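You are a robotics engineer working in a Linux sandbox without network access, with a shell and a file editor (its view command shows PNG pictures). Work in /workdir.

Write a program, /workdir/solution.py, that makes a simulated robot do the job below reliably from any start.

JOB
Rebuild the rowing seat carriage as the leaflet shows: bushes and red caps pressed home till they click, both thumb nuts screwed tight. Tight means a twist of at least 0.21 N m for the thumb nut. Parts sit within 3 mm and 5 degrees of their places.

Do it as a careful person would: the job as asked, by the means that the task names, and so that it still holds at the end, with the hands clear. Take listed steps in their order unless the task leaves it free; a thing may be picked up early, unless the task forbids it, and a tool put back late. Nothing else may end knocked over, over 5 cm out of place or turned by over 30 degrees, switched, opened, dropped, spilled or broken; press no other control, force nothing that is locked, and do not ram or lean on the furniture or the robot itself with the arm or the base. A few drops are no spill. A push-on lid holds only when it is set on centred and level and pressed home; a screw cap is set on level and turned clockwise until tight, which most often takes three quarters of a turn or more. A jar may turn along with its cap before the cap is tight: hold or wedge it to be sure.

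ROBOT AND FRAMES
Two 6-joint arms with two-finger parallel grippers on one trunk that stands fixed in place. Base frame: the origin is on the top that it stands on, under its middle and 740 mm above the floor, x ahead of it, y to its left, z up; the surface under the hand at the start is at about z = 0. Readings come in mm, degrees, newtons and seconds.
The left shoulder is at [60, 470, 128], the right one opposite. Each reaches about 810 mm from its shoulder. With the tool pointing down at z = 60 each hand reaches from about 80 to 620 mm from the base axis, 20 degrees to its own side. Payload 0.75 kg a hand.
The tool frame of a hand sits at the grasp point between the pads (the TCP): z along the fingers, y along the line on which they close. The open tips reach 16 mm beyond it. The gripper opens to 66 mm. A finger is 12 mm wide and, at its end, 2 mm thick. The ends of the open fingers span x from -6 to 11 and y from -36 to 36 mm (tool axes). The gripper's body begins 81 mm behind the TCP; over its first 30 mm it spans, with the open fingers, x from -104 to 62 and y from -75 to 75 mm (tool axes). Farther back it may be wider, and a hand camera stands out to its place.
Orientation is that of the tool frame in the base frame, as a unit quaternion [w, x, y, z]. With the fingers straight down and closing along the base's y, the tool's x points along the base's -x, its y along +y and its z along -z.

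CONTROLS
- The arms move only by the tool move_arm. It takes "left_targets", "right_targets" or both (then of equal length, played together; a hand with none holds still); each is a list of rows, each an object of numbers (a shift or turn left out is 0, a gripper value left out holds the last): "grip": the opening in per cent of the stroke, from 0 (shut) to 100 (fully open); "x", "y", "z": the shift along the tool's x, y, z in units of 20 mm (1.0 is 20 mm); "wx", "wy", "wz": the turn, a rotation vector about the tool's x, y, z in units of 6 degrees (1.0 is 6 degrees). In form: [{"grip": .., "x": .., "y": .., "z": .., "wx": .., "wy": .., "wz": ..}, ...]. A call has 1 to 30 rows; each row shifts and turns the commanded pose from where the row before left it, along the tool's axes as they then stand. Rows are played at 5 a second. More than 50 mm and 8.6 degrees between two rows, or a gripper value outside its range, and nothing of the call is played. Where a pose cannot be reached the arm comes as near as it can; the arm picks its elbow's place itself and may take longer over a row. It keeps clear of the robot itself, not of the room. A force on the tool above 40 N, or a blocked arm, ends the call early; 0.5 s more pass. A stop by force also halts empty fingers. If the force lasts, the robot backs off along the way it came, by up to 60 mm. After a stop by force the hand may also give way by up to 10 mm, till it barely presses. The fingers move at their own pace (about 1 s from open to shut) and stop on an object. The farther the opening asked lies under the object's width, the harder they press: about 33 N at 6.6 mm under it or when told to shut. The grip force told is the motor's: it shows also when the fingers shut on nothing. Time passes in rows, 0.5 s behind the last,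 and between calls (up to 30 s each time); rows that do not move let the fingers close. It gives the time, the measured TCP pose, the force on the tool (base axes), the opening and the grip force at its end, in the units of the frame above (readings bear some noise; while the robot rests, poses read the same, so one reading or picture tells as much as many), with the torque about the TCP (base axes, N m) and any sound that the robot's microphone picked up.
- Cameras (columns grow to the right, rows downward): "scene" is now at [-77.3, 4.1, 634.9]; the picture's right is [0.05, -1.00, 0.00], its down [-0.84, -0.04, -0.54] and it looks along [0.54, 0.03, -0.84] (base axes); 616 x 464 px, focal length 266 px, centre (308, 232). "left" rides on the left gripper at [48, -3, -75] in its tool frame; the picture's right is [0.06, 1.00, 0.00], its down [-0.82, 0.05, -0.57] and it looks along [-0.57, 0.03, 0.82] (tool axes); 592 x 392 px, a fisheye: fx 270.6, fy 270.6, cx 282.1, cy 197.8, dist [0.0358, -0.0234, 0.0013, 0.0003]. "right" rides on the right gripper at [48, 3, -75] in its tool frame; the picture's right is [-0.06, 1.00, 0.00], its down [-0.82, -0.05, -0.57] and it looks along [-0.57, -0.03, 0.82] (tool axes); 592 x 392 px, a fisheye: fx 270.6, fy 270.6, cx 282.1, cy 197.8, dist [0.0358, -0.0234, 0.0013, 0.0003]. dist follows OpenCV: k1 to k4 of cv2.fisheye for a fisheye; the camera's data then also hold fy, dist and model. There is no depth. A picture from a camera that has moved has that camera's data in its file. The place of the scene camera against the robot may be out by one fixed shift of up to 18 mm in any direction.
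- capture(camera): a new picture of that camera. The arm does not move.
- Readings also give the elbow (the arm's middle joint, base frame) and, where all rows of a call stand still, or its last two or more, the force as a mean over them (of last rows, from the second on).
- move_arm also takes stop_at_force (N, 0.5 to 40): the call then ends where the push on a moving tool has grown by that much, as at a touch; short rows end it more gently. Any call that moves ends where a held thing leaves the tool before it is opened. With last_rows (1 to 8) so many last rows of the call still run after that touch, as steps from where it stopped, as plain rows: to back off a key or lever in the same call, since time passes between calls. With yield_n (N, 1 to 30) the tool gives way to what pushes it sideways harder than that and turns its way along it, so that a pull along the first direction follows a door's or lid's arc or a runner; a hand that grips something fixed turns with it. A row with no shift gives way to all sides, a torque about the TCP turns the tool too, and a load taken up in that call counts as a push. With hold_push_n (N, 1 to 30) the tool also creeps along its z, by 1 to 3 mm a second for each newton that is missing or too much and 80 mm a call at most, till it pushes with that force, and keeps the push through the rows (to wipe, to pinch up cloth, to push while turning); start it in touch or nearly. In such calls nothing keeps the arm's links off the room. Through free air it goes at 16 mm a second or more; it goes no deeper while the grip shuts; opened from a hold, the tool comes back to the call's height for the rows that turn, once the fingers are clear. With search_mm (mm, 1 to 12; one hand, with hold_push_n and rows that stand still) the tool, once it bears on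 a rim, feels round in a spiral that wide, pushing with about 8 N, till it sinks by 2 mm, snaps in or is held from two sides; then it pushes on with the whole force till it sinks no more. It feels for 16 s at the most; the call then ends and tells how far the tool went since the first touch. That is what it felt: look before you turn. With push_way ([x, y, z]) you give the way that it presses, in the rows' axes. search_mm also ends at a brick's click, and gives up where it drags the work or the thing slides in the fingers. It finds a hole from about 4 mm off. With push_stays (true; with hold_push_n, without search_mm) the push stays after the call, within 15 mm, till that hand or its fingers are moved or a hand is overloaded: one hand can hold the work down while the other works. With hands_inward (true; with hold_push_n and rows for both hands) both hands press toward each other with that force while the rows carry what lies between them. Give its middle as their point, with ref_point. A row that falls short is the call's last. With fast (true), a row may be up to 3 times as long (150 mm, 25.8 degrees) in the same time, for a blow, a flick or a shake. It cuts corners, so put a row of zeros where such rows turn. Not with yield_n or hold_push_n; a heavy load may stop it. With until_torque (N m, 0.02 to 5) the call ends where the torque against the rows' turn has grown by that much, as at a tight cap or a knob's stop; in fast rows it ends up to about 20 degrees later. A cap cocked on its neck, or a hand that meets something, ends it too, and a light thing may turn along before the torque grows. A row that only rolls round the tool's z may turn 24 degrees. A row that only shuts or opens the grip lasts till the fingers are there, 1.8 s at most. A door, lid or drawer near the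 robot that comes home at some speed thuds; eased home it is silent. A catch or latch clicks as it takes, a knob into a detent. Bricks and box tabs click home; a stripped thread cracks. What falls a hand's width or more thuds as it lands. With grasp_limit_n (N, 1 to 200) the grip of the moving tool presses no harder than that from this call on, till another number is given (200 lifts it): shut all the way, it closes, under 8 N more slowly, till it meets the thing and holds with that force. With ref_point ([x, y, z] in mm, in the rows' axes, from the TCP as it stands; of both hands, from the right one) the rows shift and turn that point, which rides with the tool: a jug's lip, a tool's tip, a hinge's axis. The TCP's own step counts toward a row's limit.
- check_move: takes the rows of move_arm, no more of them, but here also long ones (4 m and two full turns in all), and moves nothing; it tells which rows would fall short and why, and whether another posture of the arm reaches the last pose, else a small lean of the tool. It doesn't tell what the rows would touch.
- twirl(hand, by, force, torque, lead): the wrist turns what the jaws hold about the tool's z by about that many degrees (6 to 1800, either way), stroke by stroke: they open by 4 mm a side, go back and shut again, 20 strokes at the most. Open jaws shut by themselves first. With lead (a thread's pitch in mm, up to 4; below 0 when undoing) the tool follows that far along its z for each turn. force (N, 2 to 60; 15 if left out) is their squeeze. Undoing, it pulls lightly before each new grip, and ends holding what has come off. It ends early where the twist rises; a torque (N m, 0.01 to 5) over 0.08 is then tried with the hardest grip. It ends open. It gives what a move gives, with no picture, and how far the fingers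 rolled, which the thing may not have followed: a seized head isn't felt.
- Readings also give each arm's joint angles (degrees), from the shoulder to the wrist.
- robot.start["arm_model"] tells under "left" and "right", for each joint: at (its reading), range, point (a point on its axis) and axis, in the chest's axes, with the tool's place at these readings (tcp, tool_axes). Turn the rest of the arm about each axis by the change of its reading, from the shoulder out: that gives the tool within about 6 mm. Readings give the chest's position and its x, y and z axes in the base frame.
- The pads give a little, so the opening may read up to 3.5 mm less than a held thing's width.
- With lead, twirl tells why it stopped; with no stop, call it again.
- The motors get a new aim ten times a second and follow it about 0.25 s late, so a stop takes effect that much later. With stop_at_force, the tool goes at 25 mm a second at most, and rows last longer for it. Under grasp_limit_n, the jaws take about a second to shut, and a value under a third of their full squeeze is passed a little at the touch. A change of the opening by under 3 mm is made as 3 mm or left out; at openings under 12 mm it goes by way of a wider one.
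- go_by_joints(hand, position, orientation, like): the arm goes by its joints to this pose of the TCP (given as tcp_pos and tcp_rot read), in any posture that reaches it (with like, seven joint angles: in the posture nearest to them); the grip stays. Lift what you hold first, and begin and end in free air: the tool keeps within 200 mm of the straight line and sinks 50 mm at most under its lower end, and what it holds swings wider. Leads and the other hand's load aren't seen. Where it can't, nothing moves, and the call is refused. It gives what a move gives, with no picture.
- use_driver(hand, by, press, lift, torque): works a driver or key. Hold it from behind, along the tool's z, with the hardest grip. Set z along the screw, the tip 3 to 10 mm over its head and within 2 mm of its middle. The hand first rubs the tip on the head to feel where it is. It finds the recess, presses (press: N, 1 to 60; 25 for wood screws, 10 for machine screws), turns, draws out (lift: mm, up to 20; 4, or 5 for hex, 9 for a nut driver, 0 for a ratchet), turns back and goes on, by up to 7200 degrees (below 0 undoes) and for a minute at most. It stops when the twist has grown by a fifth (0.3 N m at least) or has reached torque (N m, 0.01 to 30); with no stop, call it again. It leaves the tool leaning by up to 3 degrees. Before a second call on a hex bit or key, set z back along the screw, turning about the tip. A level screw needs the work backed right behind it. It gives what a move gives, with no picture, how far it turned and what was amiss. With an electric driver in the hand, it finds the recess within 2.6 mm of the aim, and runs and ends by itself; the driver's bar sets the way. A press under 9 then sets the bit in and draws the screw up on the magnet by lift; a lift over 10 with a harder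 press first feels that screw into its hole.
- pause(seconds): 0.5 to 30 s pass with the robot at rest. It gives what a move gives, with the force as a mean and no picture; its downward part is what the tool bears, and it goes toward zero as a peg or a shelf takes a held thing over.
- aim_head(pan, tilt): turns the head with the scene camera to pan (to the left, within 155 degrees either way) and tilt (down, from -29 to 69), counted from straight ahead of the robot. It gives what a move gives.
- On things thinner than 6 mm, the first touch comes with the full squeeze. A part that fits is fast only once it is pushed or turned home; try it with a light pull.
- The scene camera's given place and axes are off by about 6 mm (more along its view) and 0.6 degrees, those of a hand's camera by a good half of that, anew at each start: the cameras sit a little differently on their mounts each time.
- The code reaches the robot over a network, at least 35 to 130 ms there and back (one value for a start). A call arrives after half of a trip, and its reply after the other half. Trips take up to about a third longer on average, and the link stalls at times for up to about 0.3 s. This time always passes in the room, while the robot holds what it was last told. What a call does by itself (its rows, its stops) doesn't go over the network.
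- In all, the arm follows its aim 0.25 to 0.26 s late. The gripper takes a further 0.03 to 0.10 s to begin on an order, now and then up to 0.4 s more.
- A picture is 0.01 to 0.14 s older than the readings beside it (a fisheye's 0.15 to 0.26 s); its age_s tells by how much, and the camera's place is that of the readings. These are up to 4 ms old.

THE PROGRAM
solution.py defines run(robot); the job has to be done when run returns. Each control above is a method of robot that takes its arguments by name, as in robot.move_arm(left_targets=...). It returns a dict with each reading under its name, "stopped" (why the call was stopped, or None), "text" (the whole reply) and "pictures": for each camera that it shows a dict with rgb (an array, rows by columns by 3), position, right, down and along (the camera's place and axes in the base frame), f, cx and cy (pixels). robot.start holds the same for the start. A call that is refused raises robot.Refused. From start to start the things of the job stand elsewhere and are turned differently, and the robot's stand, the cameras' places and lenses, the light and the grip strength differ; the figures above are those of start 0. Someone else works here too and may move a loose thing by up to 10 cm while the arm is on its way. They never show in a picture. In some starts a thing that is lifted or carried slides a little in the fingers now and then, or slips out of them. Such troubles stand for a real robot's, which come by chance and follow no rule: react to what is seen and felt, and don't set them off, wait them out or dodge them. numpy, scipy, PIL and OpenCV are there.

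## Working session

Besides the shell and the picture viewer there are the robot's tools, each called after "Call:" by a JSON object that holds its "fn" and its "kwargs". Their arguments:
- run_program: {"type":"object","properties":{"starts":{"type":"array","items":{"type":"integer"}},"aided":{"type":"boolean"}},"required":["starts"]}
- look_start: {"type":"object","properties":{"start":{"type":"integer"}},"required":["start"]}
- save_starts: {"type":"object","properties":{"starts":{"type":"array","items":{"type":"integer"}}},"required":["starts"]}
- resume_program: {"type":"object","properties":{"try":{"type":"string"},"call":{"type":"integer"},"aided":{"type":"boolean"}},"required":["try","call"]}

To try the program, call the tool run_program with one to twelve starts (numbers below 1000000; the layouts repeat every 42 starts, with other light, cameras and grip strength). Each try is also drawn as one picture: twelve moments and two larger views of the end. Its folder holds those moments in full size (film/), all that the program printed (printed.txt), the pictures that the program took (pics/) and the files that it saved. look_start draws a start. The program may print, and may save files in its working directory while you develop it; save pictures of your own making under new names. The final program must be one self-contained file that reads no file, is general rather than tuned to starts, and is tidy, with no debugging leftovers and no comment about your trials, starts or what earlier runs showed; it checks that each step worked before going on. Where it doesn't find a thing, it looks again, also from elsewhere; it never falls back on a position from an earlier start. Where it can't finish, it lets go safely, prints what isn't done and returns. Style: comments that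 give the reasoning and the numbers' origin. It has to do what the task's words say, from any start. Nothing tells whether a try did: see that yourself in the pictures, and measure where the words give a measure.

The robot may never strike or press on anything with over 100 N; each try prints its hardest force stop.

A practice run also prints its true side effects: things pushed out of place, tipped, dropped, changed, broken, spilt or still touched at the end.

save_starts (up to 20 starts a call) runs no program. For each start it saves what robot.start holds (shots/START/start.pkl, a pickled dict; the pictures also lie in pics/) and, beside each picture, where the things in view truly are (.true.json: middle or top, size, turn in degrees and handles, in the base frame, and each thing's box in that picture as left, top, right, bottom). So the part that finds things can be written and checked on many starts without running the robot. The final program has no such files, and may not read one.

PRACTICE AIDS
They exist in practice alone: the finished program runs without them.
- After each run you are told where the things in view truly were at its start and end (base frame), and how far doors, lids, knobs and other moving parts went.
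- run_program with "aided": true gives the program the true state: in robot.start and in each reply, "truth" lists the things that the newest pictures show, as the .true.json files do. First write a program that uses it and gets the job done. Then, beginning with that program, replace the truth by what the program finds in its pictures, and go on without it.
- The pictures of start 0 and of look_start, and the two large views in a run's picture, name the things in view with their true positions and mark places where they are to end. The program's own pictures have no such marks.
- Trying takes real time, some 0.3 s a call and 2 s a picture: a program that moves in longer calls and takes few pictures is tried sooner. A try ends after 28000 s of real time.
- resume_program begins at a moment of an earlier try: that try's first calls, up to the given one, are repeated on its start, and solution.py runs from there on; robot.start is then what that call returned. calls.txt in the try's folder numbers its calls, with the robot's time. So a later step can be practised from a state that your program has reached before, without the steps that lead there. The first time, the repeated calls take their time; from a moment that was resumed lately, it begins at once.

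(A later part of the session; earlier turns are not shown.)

Call:
{"fn": "run_program", "kwargs": {"starts": [0,1,2,3,4,5,6,7,8,9], "aided": true}}

```text
start 0: the program ran to its end; ended at 2096 s after 742 calls; force stops 1, the hardest at 43 N; side effects: none; picture: runs/016_start0/film.png
truly, at the start (base frame, mm): side plate middle [385.0, -385.0, 26.0], turned -174.0 degrees; spacer ring middle [251.0, 77.0, 4.0], turned 8.0 degrees; seat roller middle [418.0, 88.0, 25.0], turned 82.0 degrees; guide roller middle [205.0, 165.0, 11.0], turned 173.0 degrees; spacer sleeve middle [91.0, 181.0, 20.0], turned -4.0 degrees; spacer ring middle [318.0, 59.0, 4.0], turned -110.0 degrees; seat roller middle [512.0, 197.0, 25.0], turned -59.0 degrees; guide roller middle [454.0, 9.0, 11.0], turned 9.0 degrees; spacer sleeve middle [212.0, 361.0, 20.0], turned 169.0 degrees; bronze bush middle [452.0, -138.0, 8.0], turned -17.0 degrees; thumb nut middle [285.0, -249.0, 13.0], turned -8.0 degrees; push cap middle [196.0, -63.0, 8.0], turned 121.0 degrees; bronze bush middle [441.0, 278.0, 8.0], turned -39.0 degrees; thumb nut middle [366.0, -227.0, 13.0], turned -76.0 degrees; push cap middle [169.0, -313.0, 8.0], turned -83.0 degrees; carriage frame middle [317.0, -80.0, 55.0], turned -90.0 degrees
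truly, at the end (base frame, mm): side plate middle [317.0, -80.0, 102.0], turned -90.0 degrees; spacer ring middle [330.0, -150.0, 32.0], turned 46.0 degrees; guide roller middle [279.0, -45.0, 39.0], turned 122.0 degrees; spacer sleeve middle [280.0, -116.0, 70.0], turned 5.0 degrees; seat roller middle [330.0, -150.0, 61.0], turned -43.0 degrees; guide roller middle [280.0, -117.0, 39.0], turned -72.0 degrees; spacer sleeve middle [280.0, -44.0, 70.0], turned 24.0 degrees; thumb nut middle [330.0, -10.0, 107.0], turned -93.0 degrees; push cap middle [196.0, -63.0, 8.0], turned 121.0 degrees; thumb nut middle [328.0, -171.0, 107.0], turned 94.0 degrees; push cap middle [169.0, -313.0, 8.0], turned -83.0 degrees; yellow plate middle [405.0, 472.0, 59.0], turned 93.0 degrees; green plate middle [405.0, 564.0, 65.0], turned -97.0 degrees; blue plate middle [405.0, 380.0, 53.0], turned 91.0 degrees; star nut middle [405.0, 426.0, 38.0], turned 0.0 degrees; rubber washer middle [405.0, 518.0, 36.0], turned 90.0 degrees
Stopped: the thumb nut is not on its pin. Not done: thumb nut, push cap, push cap.

start 1: the program ran to its end; ended at 1021 s after 630 calls; force stops 1, the hardest at 49 N; side effects: none; picture: runs/016_start1/film.png
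truly, at the start (base frame, mm): side plate middle [416.0, -518.0, 22.0], turned 111.0 degrees; spacer ring middle [216.0, -25.0, 4.0], turned -59.0 degrees; seat roller middle [94.0, -139.0, 25.0], turned -43.0 degrees; guide roller middle [426.0, 122.0, 11.0], turned 84.0 degrees; spacer sleeve middle [180.0, -145.0, 20.0], turned 41.0 degrees; spacer ring middle [297.0, 140.0, 4.0], turned -24.0 degrees; seat roller middle [183.0, 262.0, 25.0], turned -15.0 degrees; guide roller middle [323.0, -28.0, 11.0], turned -76.0 degrees; spacer sleeve middle [484.0, 125.0, 20.0], turned -78.0 degrees; bronze bush middle [272.0, 28.0, 8.0], turned 135.0 degrees; thumb nut middle [222.0, -532.0, 13.0], turned 109.0 degrees; push cap middle [221.0, -367.0, 8.0], turned 45.0 degrees; bronze bush middle [439.0, -306.0, 8.0], turned -174.0 degrees; thumb nut middle [436.0, -194.0, 13.0], turned 55.0 degrees; push cap middle [283.0, -467.0, 8.0], turned -131.0 degrees; blue plate middle [355.0, 280.0, 53.0], turned 90.0 degrees
truly, at the end (base frame, mm): side plate middle [416.0, -518.0, 22.0], turned 111.0 degrees; seat roller middle [279.0, -110.0, 61.0], turned -148.0 degrees; guide roller middle [230.0, -215.0, 39.0], turned 120.0 degrees; spacer sleeve middle [180.0, -145.0, 20.0], turned 41.0 degrees; seat roller middle [280.0, -249.0, 61.0], turned 16.0 degrees; guide roller middle [230.0, -144.0, 39.0], turned -125.0 degrees; spacer sleeve middle [484.0, 125.0, 20.0], turned -78.0 degrees; bronze bush middle [279.0, -110.0, 82.0], turned -23.0 degrees; thumb nut middle [222.0, -532.0, 13.0], turned 109.0 degrees; push cap middle [221.0, -367.0, 8.0], turned 45.0 degrees; bronze bush middle [280.0, -249.0, 82.0], turned 51.0 degrees; thumb nut middle [436.0, -194.0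, 13.0], turned 55.0 degrees; push cap middle [283.0, -467.0, 8.0], turned -131.0 degrees; dumbbell bar middle [205.0, 630.0, 92.0], turned -90.0 degrees; green plate middle [355.0, 464.0, 65.0], turned -98.0 degrees; white plate middle [355.0, 510.0, 48.0], turned -90.0 degrees
Stopped: the guide roller does not go home. Not done: guide roller, spacer sleeve, spacer sleeve, side plate, thumb nut, thumb nut, push cap, push cap.

start 2: the program ran to its end; ended at 1564 s after 735 calls; force stops 1, the hardest at 43 N; side effects: none; picture: runs/016_start2/film.png
truly, at the start (base frame, mm): side plate middle [403.0, -436.0, 20.0], turned 19.0 degrees; spacer ring middle [48.0, 90.0, 4.0], turned -20.0 degrees; seat roller middle [456.0, 271.0, 25.0], turned -154.0 degrees; guide roller middle [246.0, 99.0, 11.0], turned 29.0 degrees; spacer sleeve middle [114.0, -101.0, 20.0], turned -122.0 degrees; spacer ring middle [250.0, 167.0, 4.0], turned -73.0 degrees; seat roller middle [389.0, 4.0, 25.0], turned -166.0 degrees; guide roller middle [223.0, 270.0, 11.0], turned -46.0 degrees; spacer sleeve middle [304.0, 254.0, 20.0], turned -16.0 degrees; bronze bush middle [417.0, 108.0, 8.0], turned -172.0 degrees; thumb nut middle [235.0, -434.0, 13.0], turned -80.0 degrees; push cap middle [102.0, -167.0, 8.0], turned -69.0 degrees; bronze bush middle [410.0, -138.0, 8.0], turned 123.0 degrees; thumb nut middle [137.0, -237.0, 13.0], turned -156.0 degrees; push cap middle [444.0, -201.0, 8.0], turned 30.0 degrees; carriage frame middle [267.0, -80.0, 55.0], turned -90.0 degrees
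truly, at the end (base frame, mm): 
Stopped: no room to look from. Not done: thumb nut, push cap, push cap.

start 3: the program ran to its end; ended at 1722 s after 903 calls; force stops 0; side effects: none; picture: runs/016_start3/film.png
truly, at the start (base frame, mm): side plate middle [430.0, -360.0, 25.0], turned 103.0 degrees; spacer ring middle [332.0, 90.0, 4.0], turned 57.0 degrees; seat roller middle [393.0, 114.0, 25.0], turned -64.0 degrees; guide roller middle [191.0, 200.0, 11.0], turned -174.0 degrees; spacer sleeve middle [335.0, 186.0, 20.0], turned 0.0 degrees; spacer ring middle [153.0, -43.0, 4.0], turned 11.0 degrees; seat roller middle [273.0, 318.0, 25.0], turned 44.0 degrees; guide roller middle [248.0, 249.0, 11.0], turned -97.0 degrees; spacer sleeve middle [382.0, 207.0, 20.0], turned -113.0 degrees; bronze bush middle [486.0, -87.0, 8.0], turned 4.0 degrees; thumb nut middle [221.0, -464.0, 13.0], turned 75.0 degrees; push cap middle [296.0, -442.0, 8.0], turned -35.0 degrees; bronze bush middle [442.0, -37.0, 8.0], turned 76.0 degrees; thumb nut middle [175.0, -215.0, 13.0], turned -71.0 degrees; push cap middle [428.0, -158.0, 8.0], turned -80.0 degrees; carriage frame middle [317.0, -80.0, 55.0], turned -90.0 degrees
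truly, at the end (base frame, mm): side plate middle [317.0, -80.0, 102.0], turned -91.0 degrees; seat roller middle [330.0, -9.0, 61.0], turned 118.0 degrees; guide roller middle [280.0, -43.0, 39.0], turned 102.0 degrees; spacer sleeve middle [280.0, -43.0, 70.0], turned -168.0 degrees; spacer ring middle [330.0, -10.0, 32.0], turned -149.0 degrees; seat roller middle [330.0, -150.0, 61.0], turned 33.0 degrees; guide roller middle [280.0, -115.0, 39.0], turned 163.0 degrees; thumb nut middle [347.0, 64.0, 15.0], turned 2.0 degrees; push cap middle [296.0, -442.0, 8.0], turned -35.0 degrees; thumb nut middle [315.0, 365.0, 15.0], turned 101.0 degrees; push cap middle [428.0, -158.0, 8.0], turned -80.0 degrees; yellow plate middle [405.0, 472.0, 59.0], turned 93.0 degrees; green plate middle [405.0, 564.0, 65.0], turned -98.0 degrees; blue plate middle [405.0, 380.0, 53.0], turned 90.0 degrees; star nut middle [405.0, 426.0, 38.0], turned 0.0 degrees; rubber washer middle [405.0, 518.0, 36.0], turned 90.0 degrees
Stopped: the arm does not get where it should. Not done: thumb nut, thumb nut, push cap, push cap.

start 4: the program ran to its end; ended at 1853 s after 980 calls; force stops 0; side effects: none; picture: runs/016_start4/film.png
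truly, at the start (base frame, mm): side plate middle [363.0, -373.0, 23.0], turned 85.0 degrees; spacer ring middle [490.0, 247.0, 4.0], turned -12.0 degrees; seat roller middle [269.0, 234.0, 25.0], turned 67.0 degrees; guide roller middle [331.0, 297.0, 11.0], turned 174.0 degrees; spacer sleeve middle [470.0, 183.0, 20.0], turned -100.0 degrees; spacer ring middle [455.0, 309.0, 4.0], turned -85.0 degrees; seat roller middle [394.0, 156.0, 25.0], turned 70.0 degrees; guide roller middle [361.0, 81.0, 11.0], turned -160.0 degrees; spacer sleeve middle [254.0, 75.0, 20.0], turned 38.0 degrees; bronze bush middle [240.0, 149.0, 8.0], turned -128.0 degrees; thumb nut middle [171.0, -279.0, 13.0], turned -126.0 degrees; push cap middle [199.0, -108.0, 8.0], turned -25.0 degrees; bronze bush middle [198.0, 6.0, 8.0], turned 168.0 degrees; thumb nut middle [212.0, -223.0, 13.0], turned -112.0 degrees; push cap middle [194.0, -333.0, 8.0], turned 8.0 degrees; carriage frame middle [317.0, -80.0, 55.0], turned -90.0 degrees
truly, at the end (base frame, mm): side plate middle [317.0, -80.0, 102.0], turned -90.0 degrees; guide roller middle [280.0, -116.0, 39.0], turned -169.0 degrees; spacer sleeve middle [280.0, -44.0, 70.0], turned 85.0 degrees; seat roller middle [331.0, -149.0, 61.0], turned -174.0 degrees; guide roller middle [280.0, -43.0, 39.0], turned 79.0 degrees; spacer sleeve middle [280.0, -116.0, 70.0], turned 145.0 degrees; thumb nut middle [346.0, -12.0, 108.0], turned 143.0 degrees; push cap middle [199.0, -108.0, 8.0], turned -25.0 degrees; thumb nut middle [183.0, -36.0, 13.0], turned -177.0 degrees; push cap middle [194.0, -333.0, 8.0], turned 8.0 degrees; yellow plate middle [405.0, 472.0, 59.0], turned 93.0 degrees; green plate middle [405.0, 564.0, 65.0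], turned -97.0 degrees; blue plate middle [405.0, 380.0, 53.0], turned 91.0 degrees; star nut middle [405.0, 426.0, 38.0], turned 0.0 degrees; rubber washer middle [405.0, 518.0, 36.0], turned 90.0 degrees; dumbbell bar middle [255.0, 730.0, 92.0], turned -90.0 degrees
Stopped: could not get a good hold of a thumb nut. Not done: thumb nut, thumb nut, push cap, push cap.

start 5: the program ran to its end; ended at 2184 s after 813 calls; force stops 1, the hardest at 44 N; side effects: none; picture: runs/016_start5/film.png
truly, at the start (base frame, mm): side plate middle [365.0, -420.0, 22.0], turned -67.0 degrees; spacer ring middle [134.0, 281.0, 4.0], turned 164.0 degrees; seat roller middle [403.0, 265.0, 25.0], turned -153.0 degrees; guide roller middle [406.0, 191.0, 11.0], turned -45.0 degrees; spacer sleeve middle [472.0, -81.0, 20.0], turned -13.0 degrees; spacer ring middle [137.0, 24.0, 4.0], turned -143.0 degrees; seat roller middle [405.0, 102.0, 25.0], turned -41.0 degrees; guide roller middle [64.0, 219.0, 11.0], turned 139.0 degrees; spacer sleeve middle [424.0, 32.0, 20.0], turned -175.0 degrees; bronze bush middle [257.0, 347.0, 8.0], turned 84.0 degrees; thumb nut middle [470.0, 11.0, 13.0], turned -34.0 degrees; push cap middle [559.0, -343.0, 8.0], turned -96.0 degrees; bronze bush middle [495.0, 317.0, 8.0], turned 1.0 degrees; thumb nut middle [473.0, -128.0, 13.0], turned 50.0 degrees; push cap middle [120.0, -296.0, 8.0], turned -5.0 degrees; blue plate middle [405.0, 380.0, 53.0], turned 90.0 degrees
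truly, at the end (base frame, mm): side plate middle [317.0, -80.0, 102.0], turned -91.0 degrees; seat roller middle [330.0, -150.0, 61.0], turned -151.0 degrees; guide roller middle [280.0, -44.0, 39.0], turned -121.0 degrees; spacer sleeve middle [280.0, -44.0, 70.0], turned -110.0 degrees; seat roller middle [330.0, -10.0, 61.0], turned 137.0 degrees; guide roller middle [280.0, -116.0, 39.0], turned 74.0 degrees; spacer sleeve middle [280.0, -116.0, 70.0], turned 115.0 degrees; thumb nut middle [330.0, -150.0, 107.0], turned 106.0 degrees; push cap middle [280.0, -116.0, 103.0], turned 103.0 degrees; thumb nut middle [330.0, -10.0, 107.0], turned -130.0 degrees; push cap middle [280.0, -44.0, 103.0], turned -111.0 degrees; yellow plate middle [405.0, 472.0, 59.0], turned 93.0 degrees; green plate middle [405.0, 564.0, 65.0], turned -98.0 degrees; blue plate middle [405.0, 380.0, 53.0], turned 90.0 degrees; star nut middle [405.0, 426.0, 38.0], turned 0.0 degrees; rubber washer middle [405.0, 518.0, 36.0], turned 90.0 degrees

start 6: the program ran to its end; ended at 1554 s after 919 calls; force stops 1, the hardest at 41 N; side effects: rw nut1 on the floor; picture: runs/016_start6/film.png
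truly, at the start (base frame, mm): side plate middle [243.0, -410.0, 11.0], turned -38.0 degrees; spacer ring middle [340.0, 131.0, 4.0], turned -140.0 degrees; seat roller middle [471.0, 89.0, 25.0], turned -143.0 degrees; guide roller middle [183.0, 69.0, 11.0], turned 130.0 degrees; spacer sleeve middle [224.0, 163.0, 20.0], turned -54.0 degrees; spacer ring middle [281.0, 259.0, 4.0], turned 120.0 degrees; seat roller middle [449.0, -33.0, 25.0], turned -159.0 degrees; guide roller middle [331.0, 316.0, 11.0], turned 77.0 degrees; spacer sleeve middle [176.0, 170.0, 20.0], turned 140.0 degrees; bronze bush middle [574.0, 252.0, 8.0], turned -6.0 degrees; thumb nut middle [313.0, 74.0, 13.0], turned 48.0 degrees; push cap middle [238.0, -222.0, 8.0], turned 76.0 degrees; bronze bush middle [480.0, 199.0, 8.0], turned -168.0 degrees; thumb nut middle [145.0, -110.0, 13.0], turned -117.0 degrees; push cap middle [427.0, -167.0, 8.0], turned 46.0 degrees; carriage frame middle [317.0, -80.0, 55.0], turned -90.0 degrees
truly, at the end (base frame, mm): side plate middle [317.0, -79.0, 102.0], turned -90.0 degrees; seat roller middle [331.0, -150.0, 61.0], turned -25.0 degrees; guide roller middle [281.0, -44.0, 39.0], turned 55.0 degrees; guide roller middle [280.0, -116.0, 39.0], turned -38.0 degrees; thumb nut middle [132.0, -77.0, 15.0], turned 30.0 degrees; push cap middle [238.0, -222.0, 8.0], turned 76.0 degrees; push cap middle [427.0, -167.0, 8.0], turned 46.0 degrees; yellow plate middle [405.0, 472.0, 59.0], turned 93.0 degrees; green plate middle [405.0, 564.0, 65.0], turned -98.0 degrees; blue plate middle [405.0, 380.0, 53.0], turned 90.0 degrees; star nut middle [405.0, 426.0, 38.0], turned 0.0 degrees; rubber washer middle [405.0, 518.0, 36.0], turned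 90.0 degrees; dumbbell bar middle [255.0, 730.0, 92.0], turned -90.0 degrees; white plate middle [405.0, 610.0, 48.0], turned -90.0 degrees
Stopped: no room to look from. Not done: thumb nut, thumb nut, push cap, push cap.

start 7: the program ran to its end; ended at 1099 s after 600 calls; force stops 0; side effects: none; picture: runs/016_start7/film.png
truly, at the start (base frame, mm): side plate middle [289.0, -448.0, 19.0], turned -57.0 degrees; spacer ring middle [376.0, 254.0, 4.0], turned -118.0 degrees; seat roller middle [221.0, 356.0, 25.0], turned -64.0 degrees; guide roller middle [98.0, 198.0, 11.0], turned -73.0 degrees; spacer sleeve middle [189.0, 252.0, 20.0], turned -159.0 degrees; spacer ring middle [195.0, -35.0, 4.0], turned 0.0 degrees; seat roller middle [448.0, -6.0, 25.0], turned -12.0 degrees; guide roller middle [618.0, 270.0, 11.0], turned -99.0 degrees; spacer sleeve middle [383.0, 99.0, 20.0], turned 140.0 degrees; bronze bush middle [398.0, 183.0, 8.0], turned 61.0 degrees; thumb nut middle [213.0, -138.0, 13.0], turned -22.0 degrees; push cap middle [241.0, -491.0, 8.0], turned -105.0 degrees; bronze bush middle [263.0, 204.0, 8.0], turned 30.0 degrees; thumb nut middle [119.0, -39.0, 13.0], turned 124.0 degrees; push cap middle [176.0, -302.0, 8.0], turned -108.0 degrees; carriage frame middle [317.0, -80.0, 55.0], turned -90.0 degrees
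truly, at the end (base frame, mm): side plate middle [289.0, -448.0, 19.0], turned -57.0 degrees; spacer ring middle [331.0, -150.0, 32.0], turned -125.0 degrees; seat roller middle [330.0, -10.0, 61.0], turned -177.0 degrees; guide roller middle [281.0, -45.0, 39.0], turned -105.0 degrees; spacer sleeve middle [189.0, 252.0, 20.0], turned -159.0 degrees; seat roller middle [331.0, -150.0, 61.0], turned 129.0 degrees; guide roller middle [618.0, 270.0, 11.0], turned -99.0 degrees; spacer sleeve middle [383.0, 99.0, 20.0], turned 140.0 degrees; bronze bush middle [331.0, -150.0, 82.0], turned 57.0 degrees; thumb nut middle [213.0, -138.0, 13.0], turned -22.0 degrees; push cap middle [241.0, -491.0, 8.0], turned -105.0 degrees; bronze bush middle [331.0, -10.0, 83.0], turned -160.0 degrees; thumb nut middle [119.0, -39.0, 13.0], turned 124.0 degrees; push cap middle [176.0, -302.0, 8.0], turned -108.0 degrees; yellow plate middle [405.0, 472.0, 59.0], turned 93.0 degrees; green plate middle [405.0, 564.0, 65.0], turned -98.0 degrees
Stopped: the guide roller does not go home. Not done: guide roller, guide roller, spacer sleeve, spacer sleeve, side plate, thumb nut, thumb nut, push cap, push cap.

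start 8: the program ran to its end; ended at 983 s after 598 calls; force stops 1, the hardest at 42 N; side effects: none; picture: runs/016_start8/film.png
truly, at the start (base frame, mm): side plate middle [491.0, -429.0, 20.0], turned 23.0 degrees; spacer ring middle [352.0, 226.0, 4.0], turned 110.0 degrees; seat roller middle [474.0, -97.0, 25.0], turned 7.0 degrees; guide roller middle [393.0, 158.0, 11.0], turned -64.0 degrees; spacer sleeve middle [322.0, 39.0, 20.0], turned -17.0 degrees; spacer ring middle [466.0, 70.0, 4.0], turned 65.0 degrees; seat roller middle [103.0, 107.0, 25.0], turned 121.0 degrees; guide roller middle [421.0, 262.0, 11.0], turned 144.0 degrees; spacer sleeve middle [426.0, -42.0, 20.0], turned 111.0 degrees; bronze bush middle [329.0, 88.0, 8.0], turned -101.0 degrees; thumb nut middle [457.0, -165.0, 13.0], turned 147.0 degrees; push cap middle [199.0, -234.0, 8.0], turned -157.0 degrees; bronze bush middle [620.0, 216.0, 8.0], turned 19.0 degrees; thumb nut middle [336.0, -267.0, 13.0], turned 168.0 degrees; push cap middle [366.0, -422.0, 8.0], turned -16.0 degrees; carriage frame middle [317.0, -80.0, 55.0], turned -90.0 degrees
truly, at the end (base frame, mm): side plate middle [491.0, -429.0, 20.0], turned 23.0 degrees; seat roller middle [331.0, -10.0, 61.0], turned 66.0 degrees; guide roller middle [280.0, -116.0, 39.0], turned -165.0 degrees; spacer sleeve middle [322.0, 39.0, 20.0], turned -17.0 degrees; seat roller middle [331.0, -150.0, 61.0], turned 1.0 degrees; guide roller middle [281.0, -44.0, 39.0], turned 25.0 degrees; spacer sleeve middle [426.0, -42.0, 20.0], turned 111.0 degrees; bronze bush middle [331.0, -10.0, 82.0], turned 90.0 degrees; thumb nut middle [457.0, -165.0, 13.0], turned 147.0 degrees; push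 cap middle [199.0, -234.0, 8.0], turned -157.0 degrees; bronze bush middle [331.0, -150.0, 82.0], turned -29.0 degrees; thumb nut middle [336.0, -267.0, 13.0], turned 168.0 degrees; push cap middle [366.0, -422.0, 8.0], turned -16.0 degrees; yellow plate middle [405.0, 472.0, 59.0], turned 93.0 degrees; green plate middle [405.0, 564.0, 65.0], turned -97.0 degrees; blue plate middle [405.0, 380.0, 53.0], turned 91.0 degrees
Stopped: the guide roller does not go home. Not done: guide roller, spacer sleeve, spacer sleeve, side plate, thumb nut, thumb nut, push cap, push cap.

start 9: the program ran to its end; ended at 1662 s after 621 calls; force stops 0; side effects: none; picture: runs/016_start9/film.png
truly, at the start (base frame, mm): side plate middle [299.0, -437.0, 19.0], turned -3.0 degrees; spacer ring middle [280.0, 150.0, 4.0], turned 51.0 degrees; seat roller middle [327.0, -260.0, 25.0], turned -164.0 degrees; guide roller middle [104.0, 8.0, 11.0], turned -4.0 degrees; spacer sleeve middle [331.0, 115.0, 20.0], turned 33.0 degrees; spacer ring middle [292.0, 53.0, 4.0], turned 96.0 degrees; seat roller middle [470.0, -1.0, 25.0], turned -45.0 degrees; guide roller middle [377.0, 181.0, 11.0], turned -15.0 degrees; spacer sleeve middle [438.0, -188.0, 20.0], turned -93.0 degrees; bronze bush middle [514.0, 269.0, 8.0], turned -90.0 degrees; thumb nut middle [636.0, -318.0, 13.0], turned -27.0 degrees; push cap middle [82.0, -162.0, 8.0], turned 133.0 degrees; bronze bush middle [453.0, 243.0, 8.0], turned 40.0 degrees; thumb nut middle [126.0, -145.0, 13.0], turned -2.0 degrees; push cap middle [488.0, -208.0, 8.0], turned 35.0 degrees; carriage frame middle [317.0, -80.0, 55.0], turned -90.0 degrees
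truly, at the end (base frame, mm): side plate middle [317.0, -80.0, 102.0], turned -90.0 degrees; seat roller middle [330.0, -10.0, 61.0], turned 122.0 degrees; guide roller middle [280.0, -43.0, 39.0], turned -95.0 degrees; seat roller middle [330.0, -150.0, 61.0], turned -1.0 degrees; guide roller middle [280.0, -115.0, 39.0], turned -121.0 degrees; thumb nut middle [330.0, -150.0, 107.0], turned 151.0 degrees; push cap middle [280.0, -44.0, 103.0], turned -140.0 degrees; thumb nut middle [330.0, -10.0, 107.0], turned -166.0 degrees; push cap middle [280.0, -116.0, 103.0], turned 18.0 degrees; yellow plate middle [405.0, 472.0, 59.0], turned 93.0 degrees; green plate middle [405.0, 564.0, 65.0], turned -97.0 degrees; blue plate middle [405.0, 380.0, 53.0], turned 91.0 degrees; star nut middle [405.0, 426.0, 38.0], turned 0.0 degrees; rubber washer middle [405.0, 518.0, 36.0], turned 90.0 degrees; dumbbell bar middle [255.0, 730.0, 92.0], turned -90.0 degrees; white plate middle [405.0, 610.0, 48.0], turned -90.0 degrees
```

```bash
cd /workdir; for s in 0 1 2 3 4 5 6 7 8 9; do echo "== $s"; grep -h "STEP\|TROUBLE\|refused\|fell short" runs/016_start$s/notes.txt | awk '/STEP/{st=$0; next} {if(st) print st; st=""; print}' | cut -c1-150; done
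```

```text
== 0
[222 p53 t415] STEP 6 guide roller
[248 p59 t460] TROUBLE the fingers met something above the guide roller
[456 p105 t1387] STEP 12 thumb nut
[480 p111 t1448] TROUBLE the thumb nut is not on its pin
[562 p135 t1629] TROUBLE the thumb nut is not on its pin
[599 p146 t1704] TROUBLE no room to look from
[604 p148 t1716] TROUBLE no room to look from
[658 p163 t1812] TROUBLE no room to look from
[685 p172 t1907] TROUBLE the thumb nut is not on its pin
[716 p181 t2012] TROUBLE the thumb nut is not on its pin
[741 p189 t2092] TROUBLE the thumb nut is not on its pin
== 1
[177 p44 t334] STEP 6 guide roller
[235 p52 t424] TROUBLE the guide roller does not go home
[274 p56 t483] TROUBLE the guide roller does not go home
[275 p57 t483] STEP 7 guide roller
[349 p69 t605] TROUBLE the guide roller does not go home
[389 p73 t665] TROUBLE the guide roller does not go home
[429 p77 t724] TROUBLE the guide roller does not go home
[469 p81 t783] TROUBLE the guide roller does not go home
[509 p85 t841] TROUBLE the guide roller does not go home
[548 p89 t898] TROUBLE the guide roller does not go home
[588 p93 t956] TROUBLE the guide roller does not go home
[628 p97 t1016] TROUBLE the guide roller does not go home
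== 2
[109 p30 t213] STEP 3 seat roller
[117 p32 t225] TROUBLE the fingers met something above the seat roller
[426 p103 t923] STEP 12 thumb nut
[452 p110 t982] TROUBLE the thumb nut is not on its pin
[535 p135 t1130] TROUBLE no room to look from
[564 p145 t1192] TROUBLE no room to look from
[578 p149 t1232] TROUBLE the fingers missed the thumb nut
[603 p158 t1295] TROUBLE no room to look from
[621 p165 t1349] TROUBLE no room to look from
[685 p189 t1473] TROUBLE the fingers met something above the thumb nut
[686 p189 t1479]    fell short [-1.6 -2.  -4.  -0.3  5.6 -1.1] [  0.  -20.4  87.8   0.  112.6   0. ] 33.7, 0.0, 95.1, -0.2, 118.3, -1.3]
[734 p205 t1558] TROUBLE no room to look from
== 3
[72 p21 t148] STEP 2 seat roller
[100 p27 t198] TROUBLE the fingers met something above the seat roller
[217 p52 t395] STEP 6 guide roller
[305 p67 t538] TROUBLE the guide roller does not go home
[449 p99 t775] STEP 11 thumb nut
[500 p149 t778] TROUBLE no thumb nut is found within reach
[619 p178 t990] TROUBLE the thumb nut is not on its pin
[633 p182 t1028] TROUBLE the fingers missed the thumb nut
[740 p213 t1285] TROUBLE the thumb nut is not on its pin
[766 p221 t1387] TROUBLE the thumb nut is not on its pin
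[857 p247 t1565] TROUBLE no room to look from
[883 p256 t1666] TROUBLE the thumb nut is not on its pin
[901 p262 t1715]    fell short [ -0.1  -7.   -1.2  17.    4.  -19.8] [  4.9  -7.2 147.2 -70.9  33.3 -75. ] _force: 0.0
[901 p262 t1715] TROUBLE the arm does not get where it should
== 4
[355 p87 t619] STEP 11 thumb nut
[379 p94 t697] TROUBLE the thumb nut is not on its pin
[467 p118 t868] TROUBLE the thumb nut is not on its pin
[563 p146 t1055] TROUBLE the thumb nut is not on its pin
[577 p151 t1089] TROUBLE the frame is not seen where it was
[598 p159 t1157] TROUBLE the thumb nut is not on its pin
[765 p211 t1452]    fell short [  2.2  13.2 -17.1  -6.1  14.4  -3. ] [ 86.8  60.4  34.7 -11.1 111.1 -30.8] r as the arm can: row 5 (row 5: joint 5 at 
[765 p211 t1452] TROUBLE could not get a good hold of a thumb nut
[836 p235 t1607] TROUBLE the thumb nut is not on its pin
[978 p278 t1848] TROUBLE could not get a good hold of a thumb nut
== 5
[149 p39 t293] STEP 4 bronze bush
[185 p47 t402] TROUBLE the bronze bush does not go over its pin
[308 p74 t653] STEP 7 guide roller
[379 p86 t775] TROUBLE the guide roller does not go home
[413 p90 t833] TROUBLE the guide roller does not go home
[445 p94 t887] TROUBLE the guide roller does not go home
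[477 p98 t940] TROUBLE the guide roller does not go home
[510 p102 t996] TROUBLE the guide roller does not go home
[630 p128 t1224] STEP 11 thumb nut
[645 p132 t1251] TROUBLE the arm does not get where it should
== 6
[250 p63 t448] STEP 7 guide roller
[326 p80 t586] TROUBLE the guide roller does not go home
[420 p105 t739] STEP 11 thumb nut
[444 p112 t793] TROUBLE the thumb nut is not on its pin
[471 p121 t856] TROUBLE no room to look from
[532 p140 t976] TROUBLE no room to look from
[622 p166 t1141] TROUBLE the fingers met something above the thumb nut
[628 p166 t1148]    fell short [104.4  46.6  -7.6 -38.7 -29.  -60.8] [  0.  -20.5  87.9   0.  112.6   0. ]  2: the arm would meet the robot's body; sh
[630 p167 t1154]    fell short [ 38.4 -13.7  15.4 -59.8  -3.4  53.9] [  66.    39.8   64.8   21.1   87.1 -114.4] 1: the arm would meet the robot's bod
[633 p168 t1157]    fell short [  19.9   -0.8    0.6  -25.5    9.8 -151.7] [ 84.5  26.9  79.5 -13.2  73.9  91.1] , 15.0, 0.0, 91.3, -38.7, 83.8, -60.6
[636 p169 t1160]    fell short [  19.9   -0.7    0.5  -25.5    9.9 -151.6] [ 84.5  26.9  79.5 -13.2  73.9  91.1] , 15.0, 0.0, 91.2, -38.7, 83.8, -60.6
[639 p170 t1163]    fell short [  19.9   -0.7    0.5  -25.5    9.9 -151.6] [ 84.5  26.9  79.5 -13.2  73.9  91.1] , 15.0, 0.0, 91.2, -38.7, 83.8, -60.6
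[642 p171 t1166]    fell short [  19.9   -0.7    0.4  -25.5   10.  -151.7] [ 84.5  26.9  79.5 -13.2  73.9  91.1] , 15.0, 0.0, 91.2, -38.7, 83.8, -60.5
[645 p172 t1168]    fell short [  19.9   -0.7    0.3  -25.5   10.  -151.7] [ 84.5  26.9  79.5 -13.2  73.9  91.1] , 15.1, 0.0, 91.1, -38.7, 83.8, -60.5
[648 p173 t1171]    fell short [  19.9   -0.7    0.3  -25.5   10.  -151.7] [ 84.5  26.9  79.5 -13.2  73.9  91.1] , 15.1, 0.0, 91.1, -38.7, 83.8, -60.5
[650 p174 t1173]    fell short [  18.8    5.6    2.9  -26.4    4.3 -136. ] [ 85.6  20.8  76.8 -12.2  79.7  75.5] 1: the arm would meet the robot's bod
[652 p175 t1174]    fell short [  18.8    5.6    3.   -26.5    4.2 -135.9] [ 85.6  20.8  76.8 -12.2  79.7  75.5] 1: the arm would meet the robot's bod
[654 p176 t1176]    fell short [  18.8    5.6    2.9  -26.5    4.2 -135.9] [ 85.6  20.8  76.8 -12.2  79.7  75.5] 1: the arm would meet the robot's bod
[657 p177 t1179]    fell short [  19.9   -0.6    0.3  -25.5   10.  -151.6] [ 84.5  26.9  79.5 -13.2  73.9  91.1] , 15.1, 0.0, 91.1, -38.7, 83.8, -60.5
[659 p178 t1181]    fell short [  18.8    5.5    2.9  -26.5    4.2 -135.9] [ 85.6  20.8  76.8 -12.2  79.7  75.5] 1: the arm would meet the robot's bod
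[662 p179 t1183]    fell short [  19.9   -0.6    0.3  -25.5   10.  -151.6] [ 84.5  26.9  79.5 -13.2  73.9  91.1] , 15.1, 0.0, 91.1, -38.7, 83.9, -60.5
[665 p180 t1186]    fell short [  19.9   -0.6    0.3  -25.5   10.  -151.6] [ 84.5  26.9  79.5 -13.2  73.9  91.1] , 15.1, 0.0, 91.1, -38.7, 83.9, -60.5
[667 p181 t1188]    fell short [  18.7    5.5    2.9  -26.5    4.2 -135.9] [ 85.6  20.8  76.8 -12.2  79.7  75.5] 1: the arm would meet the robot's bod
[670 p182 t1191]    fell short [  19.8   -0.6    0.2  -25.5   10.1 -151.5] [ 84.5  26.9  79.5 -13.2  73.9  91.1] , 15.1, 0.0, 91.0, -38.7, 83.9, -60.5
[672 p183 t1192]    fell short [  18.7    5.5    2.9  -26.5    4.2 -135.9] [ 85.6  20.8  76.8 -12.2  79.7  75.5] 1: the arm would meet the robot's bod
[675 p184 t1195]    fell short [  19.8   -0.5    0.2  -25.5   10.1 -151.5] [ 84.5  26.9  79.5 -13.2  73.9  91.1] , 15.1, 0.0, 91.0, -38.7, 83.9, -60.4
[677 p185 t1197]    fell short [  18.7    5.6    2.9  -26.5    4.2 -135.9] [ 85.6  20.8  76.8 -12.2  79.7  75.5] 1: the arm would meet the robot's bod
[680 p186 t1200]    fell short [  19.8   -0.5    0.2  -25.5   10.  -151.5] [ 84.5  26.9  79.5 -13.2  73.9  91.1] , 15.1, 0.0, 91.0, -38.7, 83.9, -60.4
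[682 p187 t1201]    fell short [  18.7    5.6    2.9  -26.5    4.2 -135.9] [ 85.6  20.8  76.8 -12.2  79.7  75.5] 1: the arm would meet the robot's bod
[685 p188 t1204]    fell short [  19.8   -0.5    0.2  -25.5   10.  -151.5] [ 84.5  26.9  79.5 -13.2  73.9  91.1] , 15.1, 0.0, 91.0, -38.7, 83.9, -60.4
[687 p189 t1206]    fell short [  18.7    5.6    2.9  -26.5    4.2 -135.9] [ 85.6  20.8  76.8 -12.2  79.7  75.5] 1: the arm would meet the robot's bod
[690 p190 t1208]    fell short [  19.8   -0.5    0.2  -25.5   10.  -151.5] [ 84.5  26.9  79.5 -13.2  73.9  91.1] , 15.2, 0.0, 91.0, -38.7, 83.9, -60.4
[692 p191 t1210]    fell short [  18.7    5.6    2.9  -26.5    4.2 -135.9] [ 85.6  20.8  76.8 -12.2  79.7  75.5] 1: the arm would meet the robot's bod
[695 p192 t1212]    fell short [  19.9   -0.5    0.2  -25.6   10.1 -151.5] [ 84.5  26.9  79.5 -13.2  73.9  91.1] , 15.2, 0.0, 91.0, -38.7, 83.9, -60.4
[697 p193 t1214]    fell short [  18.8    5.6    2.9  -26.6    4.2 -135.8] [ 85.6  20.8  76.8 -12.2  79.7  75.5] 1: the arm would meet the robot's bod
[700 p194 t1217]    fell short [  19.9   -0.5    0.3  -25.6   10.1 -151.5] [ 84.5  26.9  79.5 -13.2  73.9  91.1] , 15.2, 0.0, 91.0, -38.7, 83.9, -60.4
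[702 p195 t1218]    fell short [  18.8    5.6    2.9  -26.6    4.2 -135.8] [ 85.6  20.8  76.8 -12.2  79.7  75.5] 1: the arm would meet the robot's bod
[705 p196 t1221]    fell short [  19.8   -0.5    0.3  -25.6   10.1 -151.5] [ 84.5  26.9  79.5 -13.2  73.9  91.1] , 15.2, 0.0, 91.0, -38.7, 83.9, -60.4
[707 p197 t1223]    fell short [  18.8    5.6    2.9  -26.6    4.2 -135.8] [ 85.6  20.8  76.8 -12.2  79.7  75.5] 1: the arm would meet the robot's bod
[710 p198 t1226]    fell short [  19.8   -0.5    0.3  -25.6   10.1 -151.5] [ 84.5  26.9  79.5 -13.2  73.9  91.1] , 15.2, 0.0, 91.0, -38.7, 83.9, -60.4
[712 p199 t1227]    fell short [  18.8    5.6    2.9  -26.6    4.2 -135.8] [ 85.6  20.8  76.8 -12.2  79.7  75.5] 1: the arm would meet the robot's bod
[715 p200 t1230]    fell short [  19.8   -0.5    0.3  -25.6   10.1 -151.5] [ 84.5  26.9  79.5 -13.2  73.9  91.1] , 15.2, 0.0, 91.0, -38.7, 83.9, -60.4
[717 p201 t1232]    fell short [  18.8    5.6    2.9  -26.6    4.2 -135.8] [ 85.6  20.8  76.8 -12.2  79.7  75.5] 1: the arm would meet the robot's bod
[720 p202 t1234]    fell short [  19.8   -0.5    0.3  -25.6   10.  -151.5] [ 84.5  26.9  79.5 -13.2  73.9  91.1] , 15.2, 0.0, 91.0, -38.7, 83.9, -60.4
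[723 p203 t1237]    fell short [  19.9   -0.4    0.1  -25.6   10.1 -151.5] [ 84.5  26.8  79.7 -13.2  73.8  91.1] , 15.2, 0.0, 91.0, -38.7, 83.9, -60.3
[726 p204 t1240]    fell short [  19.9   -0.4    0.1  -25.6   10.1 -151.5] [ 84.5  26.8  79.7 -13.2  73.8  91.1] , 15.2, 0.0, 91.0, -38.7, 83.9, -60.3
[729 p205 t1242]    fell short [  19.9   -0.4    0.1  -25.6   10.1 -151.5] [ 84.5  26.8  79.7 -13.2  73.8  91.1] , 15.2, 0.0, 91.0, -38.7, 83.9, -60.3
[732 p206 t1244]    fell short [  19.9   -0.4    0.1  -25.6   10.1 -151.5] [ 84.5  26.8  79.7 -13.2  73.8  91.1] , 15.2, 0.0, 91.0, -38.7, 83.9, -60.3
[735 p207 t1247]    fell short [  19.9   -0.4    0.1  -25.6   10.1 -151.5] [ 84.5  26.8  79.7 -13.2  73.8  91.1] , 15.2, 0.0, 91.0, -38.7, 83.9, -60.3
[738 p208 t1250]    fell short [  19.9   -0.4    0.1  -25.6   10.1 -151.5] [ 84.5  26.8  79.7 -13.2  73.8  91.1] , 15.2, 0.0, 91.0, -38.7, 83.9, -60.3
[741 p209 t1253]    fell short [  19.9   -0.4    0.1  -25.6   10.1 -151.5] [ 84.5  26.8  79.7 -13.2  73.8  91.1] , 15.2, 0.0, 91.0, -38.7, 83.9, -60.3
[744 p210 t1255]    fell short [  19.9   -0.4    0.1  -25.6   10.1 -151.5] [ 84.5  26.8  79.7 -13.2  73.8  91.1] , 15.2, 0.0, 91.0, -38.7, 83.9, -60.3
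[747 p211 t1258]    fell short [  19.9   -0.4    0.1  -25.6   10.1 -151.5] [ 84.5  26.8  79.7 -13.2  73.8  91.1] , 15.2, 0.0, 91.0, -38.7, 83.9, -60.3
[750 p212 t1261]    fell short [  19.9   -0.4    0.1  -25.6   10.1 -151.5] [ 84.5  26.8  79.7 -13.2  73.8  91.1] , 15.2, 0.0, 91.0, -38.7, 83.9, -60.3
[753 p213 t1264]    fell short [  19.9   -0.4    0.1  -25.6   10.1 -151.4] [ 84.5  26.8  79.7 -13.2  73.8  91.1] , 15.2, 0.0, 91.0, -38.7, 83.9, -60.3
[756 p214 t1266]    fell short [  19.9   -0.4    0.1  -25.6   10.1 -151.4] [ 84.5  26.8  79.7 -13.2  73.8  91.1] , 15.2, 0.0, 91.0, -38.7, 83.9, -60.3
[759 p215 t1269]    fell short [  19.9   -0.4    0.1  -25.6   10.1 -151.4] [ 84.5  26.8  79.7 -13.2  73.8  91.1] , 15.2, 0.0, 91.0, -38.7, 83.9, -60.3
[762 p216 t1272]    fell short [  19.9   -0.4    0.1  -25.6   10.1 -151.4] [ 84.5  26.8  79.7 -13.2  73.8  91.1] , 15.2, 0.0, 91.0, -38.7, 83.9, -60.3
[763 p217 t1272] TROUBLE no thumb nut is found within reach
[764 p217 t1273]    fell short [-2.3  0.2  4.5 -0.9 -5.   1. ] [106.5  26.2  75.4 -37.9  88.8 -61.4] 1: the arm would meet the robot's body; short by 
[768 p217 t1280]    fell short [109.6  46.  -35.6 -38.3  -5.8 -68.6] [  0.  -20.5  87.9   0.  112.6   0. ] : the arm would meet the robot's body; shor
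[771 p218 t1286]    fell short [109.5  45.9 -35.8 -38.1  -5.9 -68.7] [  0.  -20.5  87.9   0.  112.6   0. ] : the arm would meet the robot's body; shor
[776 p219 t1298]    fell short [ 26.6  -6.8 -30.4 -24.6  38.1   5.3] [ 83.   32.2  82.2 -13.5  68.9 -73.9] 1: the arm would meet the robot's body; sho
[778 p220 t1298]    jump refused [109.3  25.7  51.1 -38.  107.1 -68.9]
[780 p220 t1300]    fell short [ 26.9  -8.1 -31.6 -24.1  41.4   8.7] [ 82.6  33.5  83.2 -14.   65.7 -77.5] 1: the arm would meet the robot's body; sho
[782 p220 t1302]    fell short [ 26.9  -8.1 -31.7 -24.1  41.4   8.8] [ 82.6  33.5  83.3 -13.9  65.7 -77.5] 1: the arm would meet the robot's body; sho
[784 p220 t1304]    fell short [ 27.   -8.1 -31.8 -24.2  41.5   8.8] [ 82.6  33.5  83.3 -13.9  65.7 -77.5] 1: the arm would meet the robot's body; sho
[786 p220 t1305]    fell short [ 27.   -8.1 -31.7 -24.2  41.3   8.8] [ 82.6  33.5  83.3 -13.9  65.7 -77.5] 1: the arm would meet the robot's body; sho
[786 p220 t1305] TROUBLE the arm does not get where it should
[788 p220 t1307]    fell short [109.5  45.9 -36.4 -38.   -5.4 -68.7] [  0.  -20.5  87.9   0.  112.6   0. ] : the arm would meet the robot's body; shor
[791 p221 t1313]    fell short [117.8 -24.   33.4 -39.1   5.5 -64.1] [ -8.2  49.4  18.1   1.2 101.6  -4.7] : the arm would meet the robot's body; shor
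[793 p222 t1313]    jump refused [109.3  25.7  50.9 -37.7 107.2 -69. ]
[795 p222 t1316]    fell short [ 146.9  -11.2  -25.   -73.8   20.3 -130.5] [-37.4  36.5  76.5  35.9  86.9  61.7] : the arm would meet the robot's body
[797 p223 t1316]    jump refused [109.3  25.7  50.9 -37.7 107.2 -69. ]
[798 p223 t1318]    fell short [ 82.5  14.9 -66.1 -35.5  12.4 -70.8] [ 27.   10.5 114.6  -2.7  95.9   0.7] : the arm would meet the robot's body; shor
[800 p224 t1318]    jump refused [109.3  25.7  47.8 -38.1 108.4 -70.5]
[801 p224 t1319]    fell short [  80.3    8.9  -54.   -64.2   15.3 -111.3] [ 29.3  16.4 101.9  25.9  93.6  41.2] : the arm would meet the robot's body
[808 p227 t1338] TROUBLE no room to look from
[858 p241 t1435]    fell short [46.5  5.8 -2.9 -8.1  0.5 -3.9] [-109.8   18.2  104.7    5.9   97.8   11.6] 12.8, 0.0, 112.9, -2.2, 98.4, 7.7]
[917 p259 t1548] TROUBLE no room to look from
== 7
[157 p40 t327] STEP 4 bronze bush
[196 p48 t416] TROUBLE the bronze bush does not go over its pin
[297 p70 t585] STEP 6 guide roller
[366 p82 t704] TROUBLE the guide roller does not go home
[400 p86 t762] TROUBLE the guide roller does not go home
[432 p90 t815] TROUBLE the guide roller does not go home
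[467 p94 t873] TROUBLE the guide roller does not go home
[501 p98 t928] TROUBLE the guide roller does not go home
[534 p102 t985] TROUBLE the guide roller does not go home
[567 p106 t1040] TROUBLE the guide roller does not go home
[599 p110 t1095] TROUBLE the guide roller does not go home
== 8
[275 p67 t481] STEP 7 guide roller
[335 p74 t574] TROUBLE the guide roller does not go home
[372 p78 t632] TROUBLE the guide roller does not go home
[411 p82 t692] TROUBLE the guide roller does not go home
[450 p86 t751] TROUBLE the guide roller does not go home
[484 p90 t805] TROUBLE the guide roller does not go home
[520 p94 t862] TROUBLE the guide roller does not go home
[558 p98 t920] TROUBLE the guide roller does not go home
[596 p102 t978] TROUBLE the guide roller does not go home
== 9
[18 p7 t44] STEP 0 spacer ring
[35 p13 t83] TROUBLE the fingers missed the spacer ring
[332 p87 t688] STEP 9 spacer sleeve
[337 p89 t703] TROUBLE no room to look from
[346 p93 t722] TROUBLE no room to look from
[360 p99 t766] TROUBLE no room to look from
[469 p128 t1269] STEP 12 thumb nut
[477 p130 t1286] TROUBLE the fingers met something above the thumb nut
[523 p141 t1488] STEP 13 push cap
[544 p148 t1522] TROUBLE the push cap is not on its pin
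[554 p151 t1548] TROUBLE the fingers met something above the push cap
[585 p160 t1606] TROUBLE the frame is not seen where it was
```

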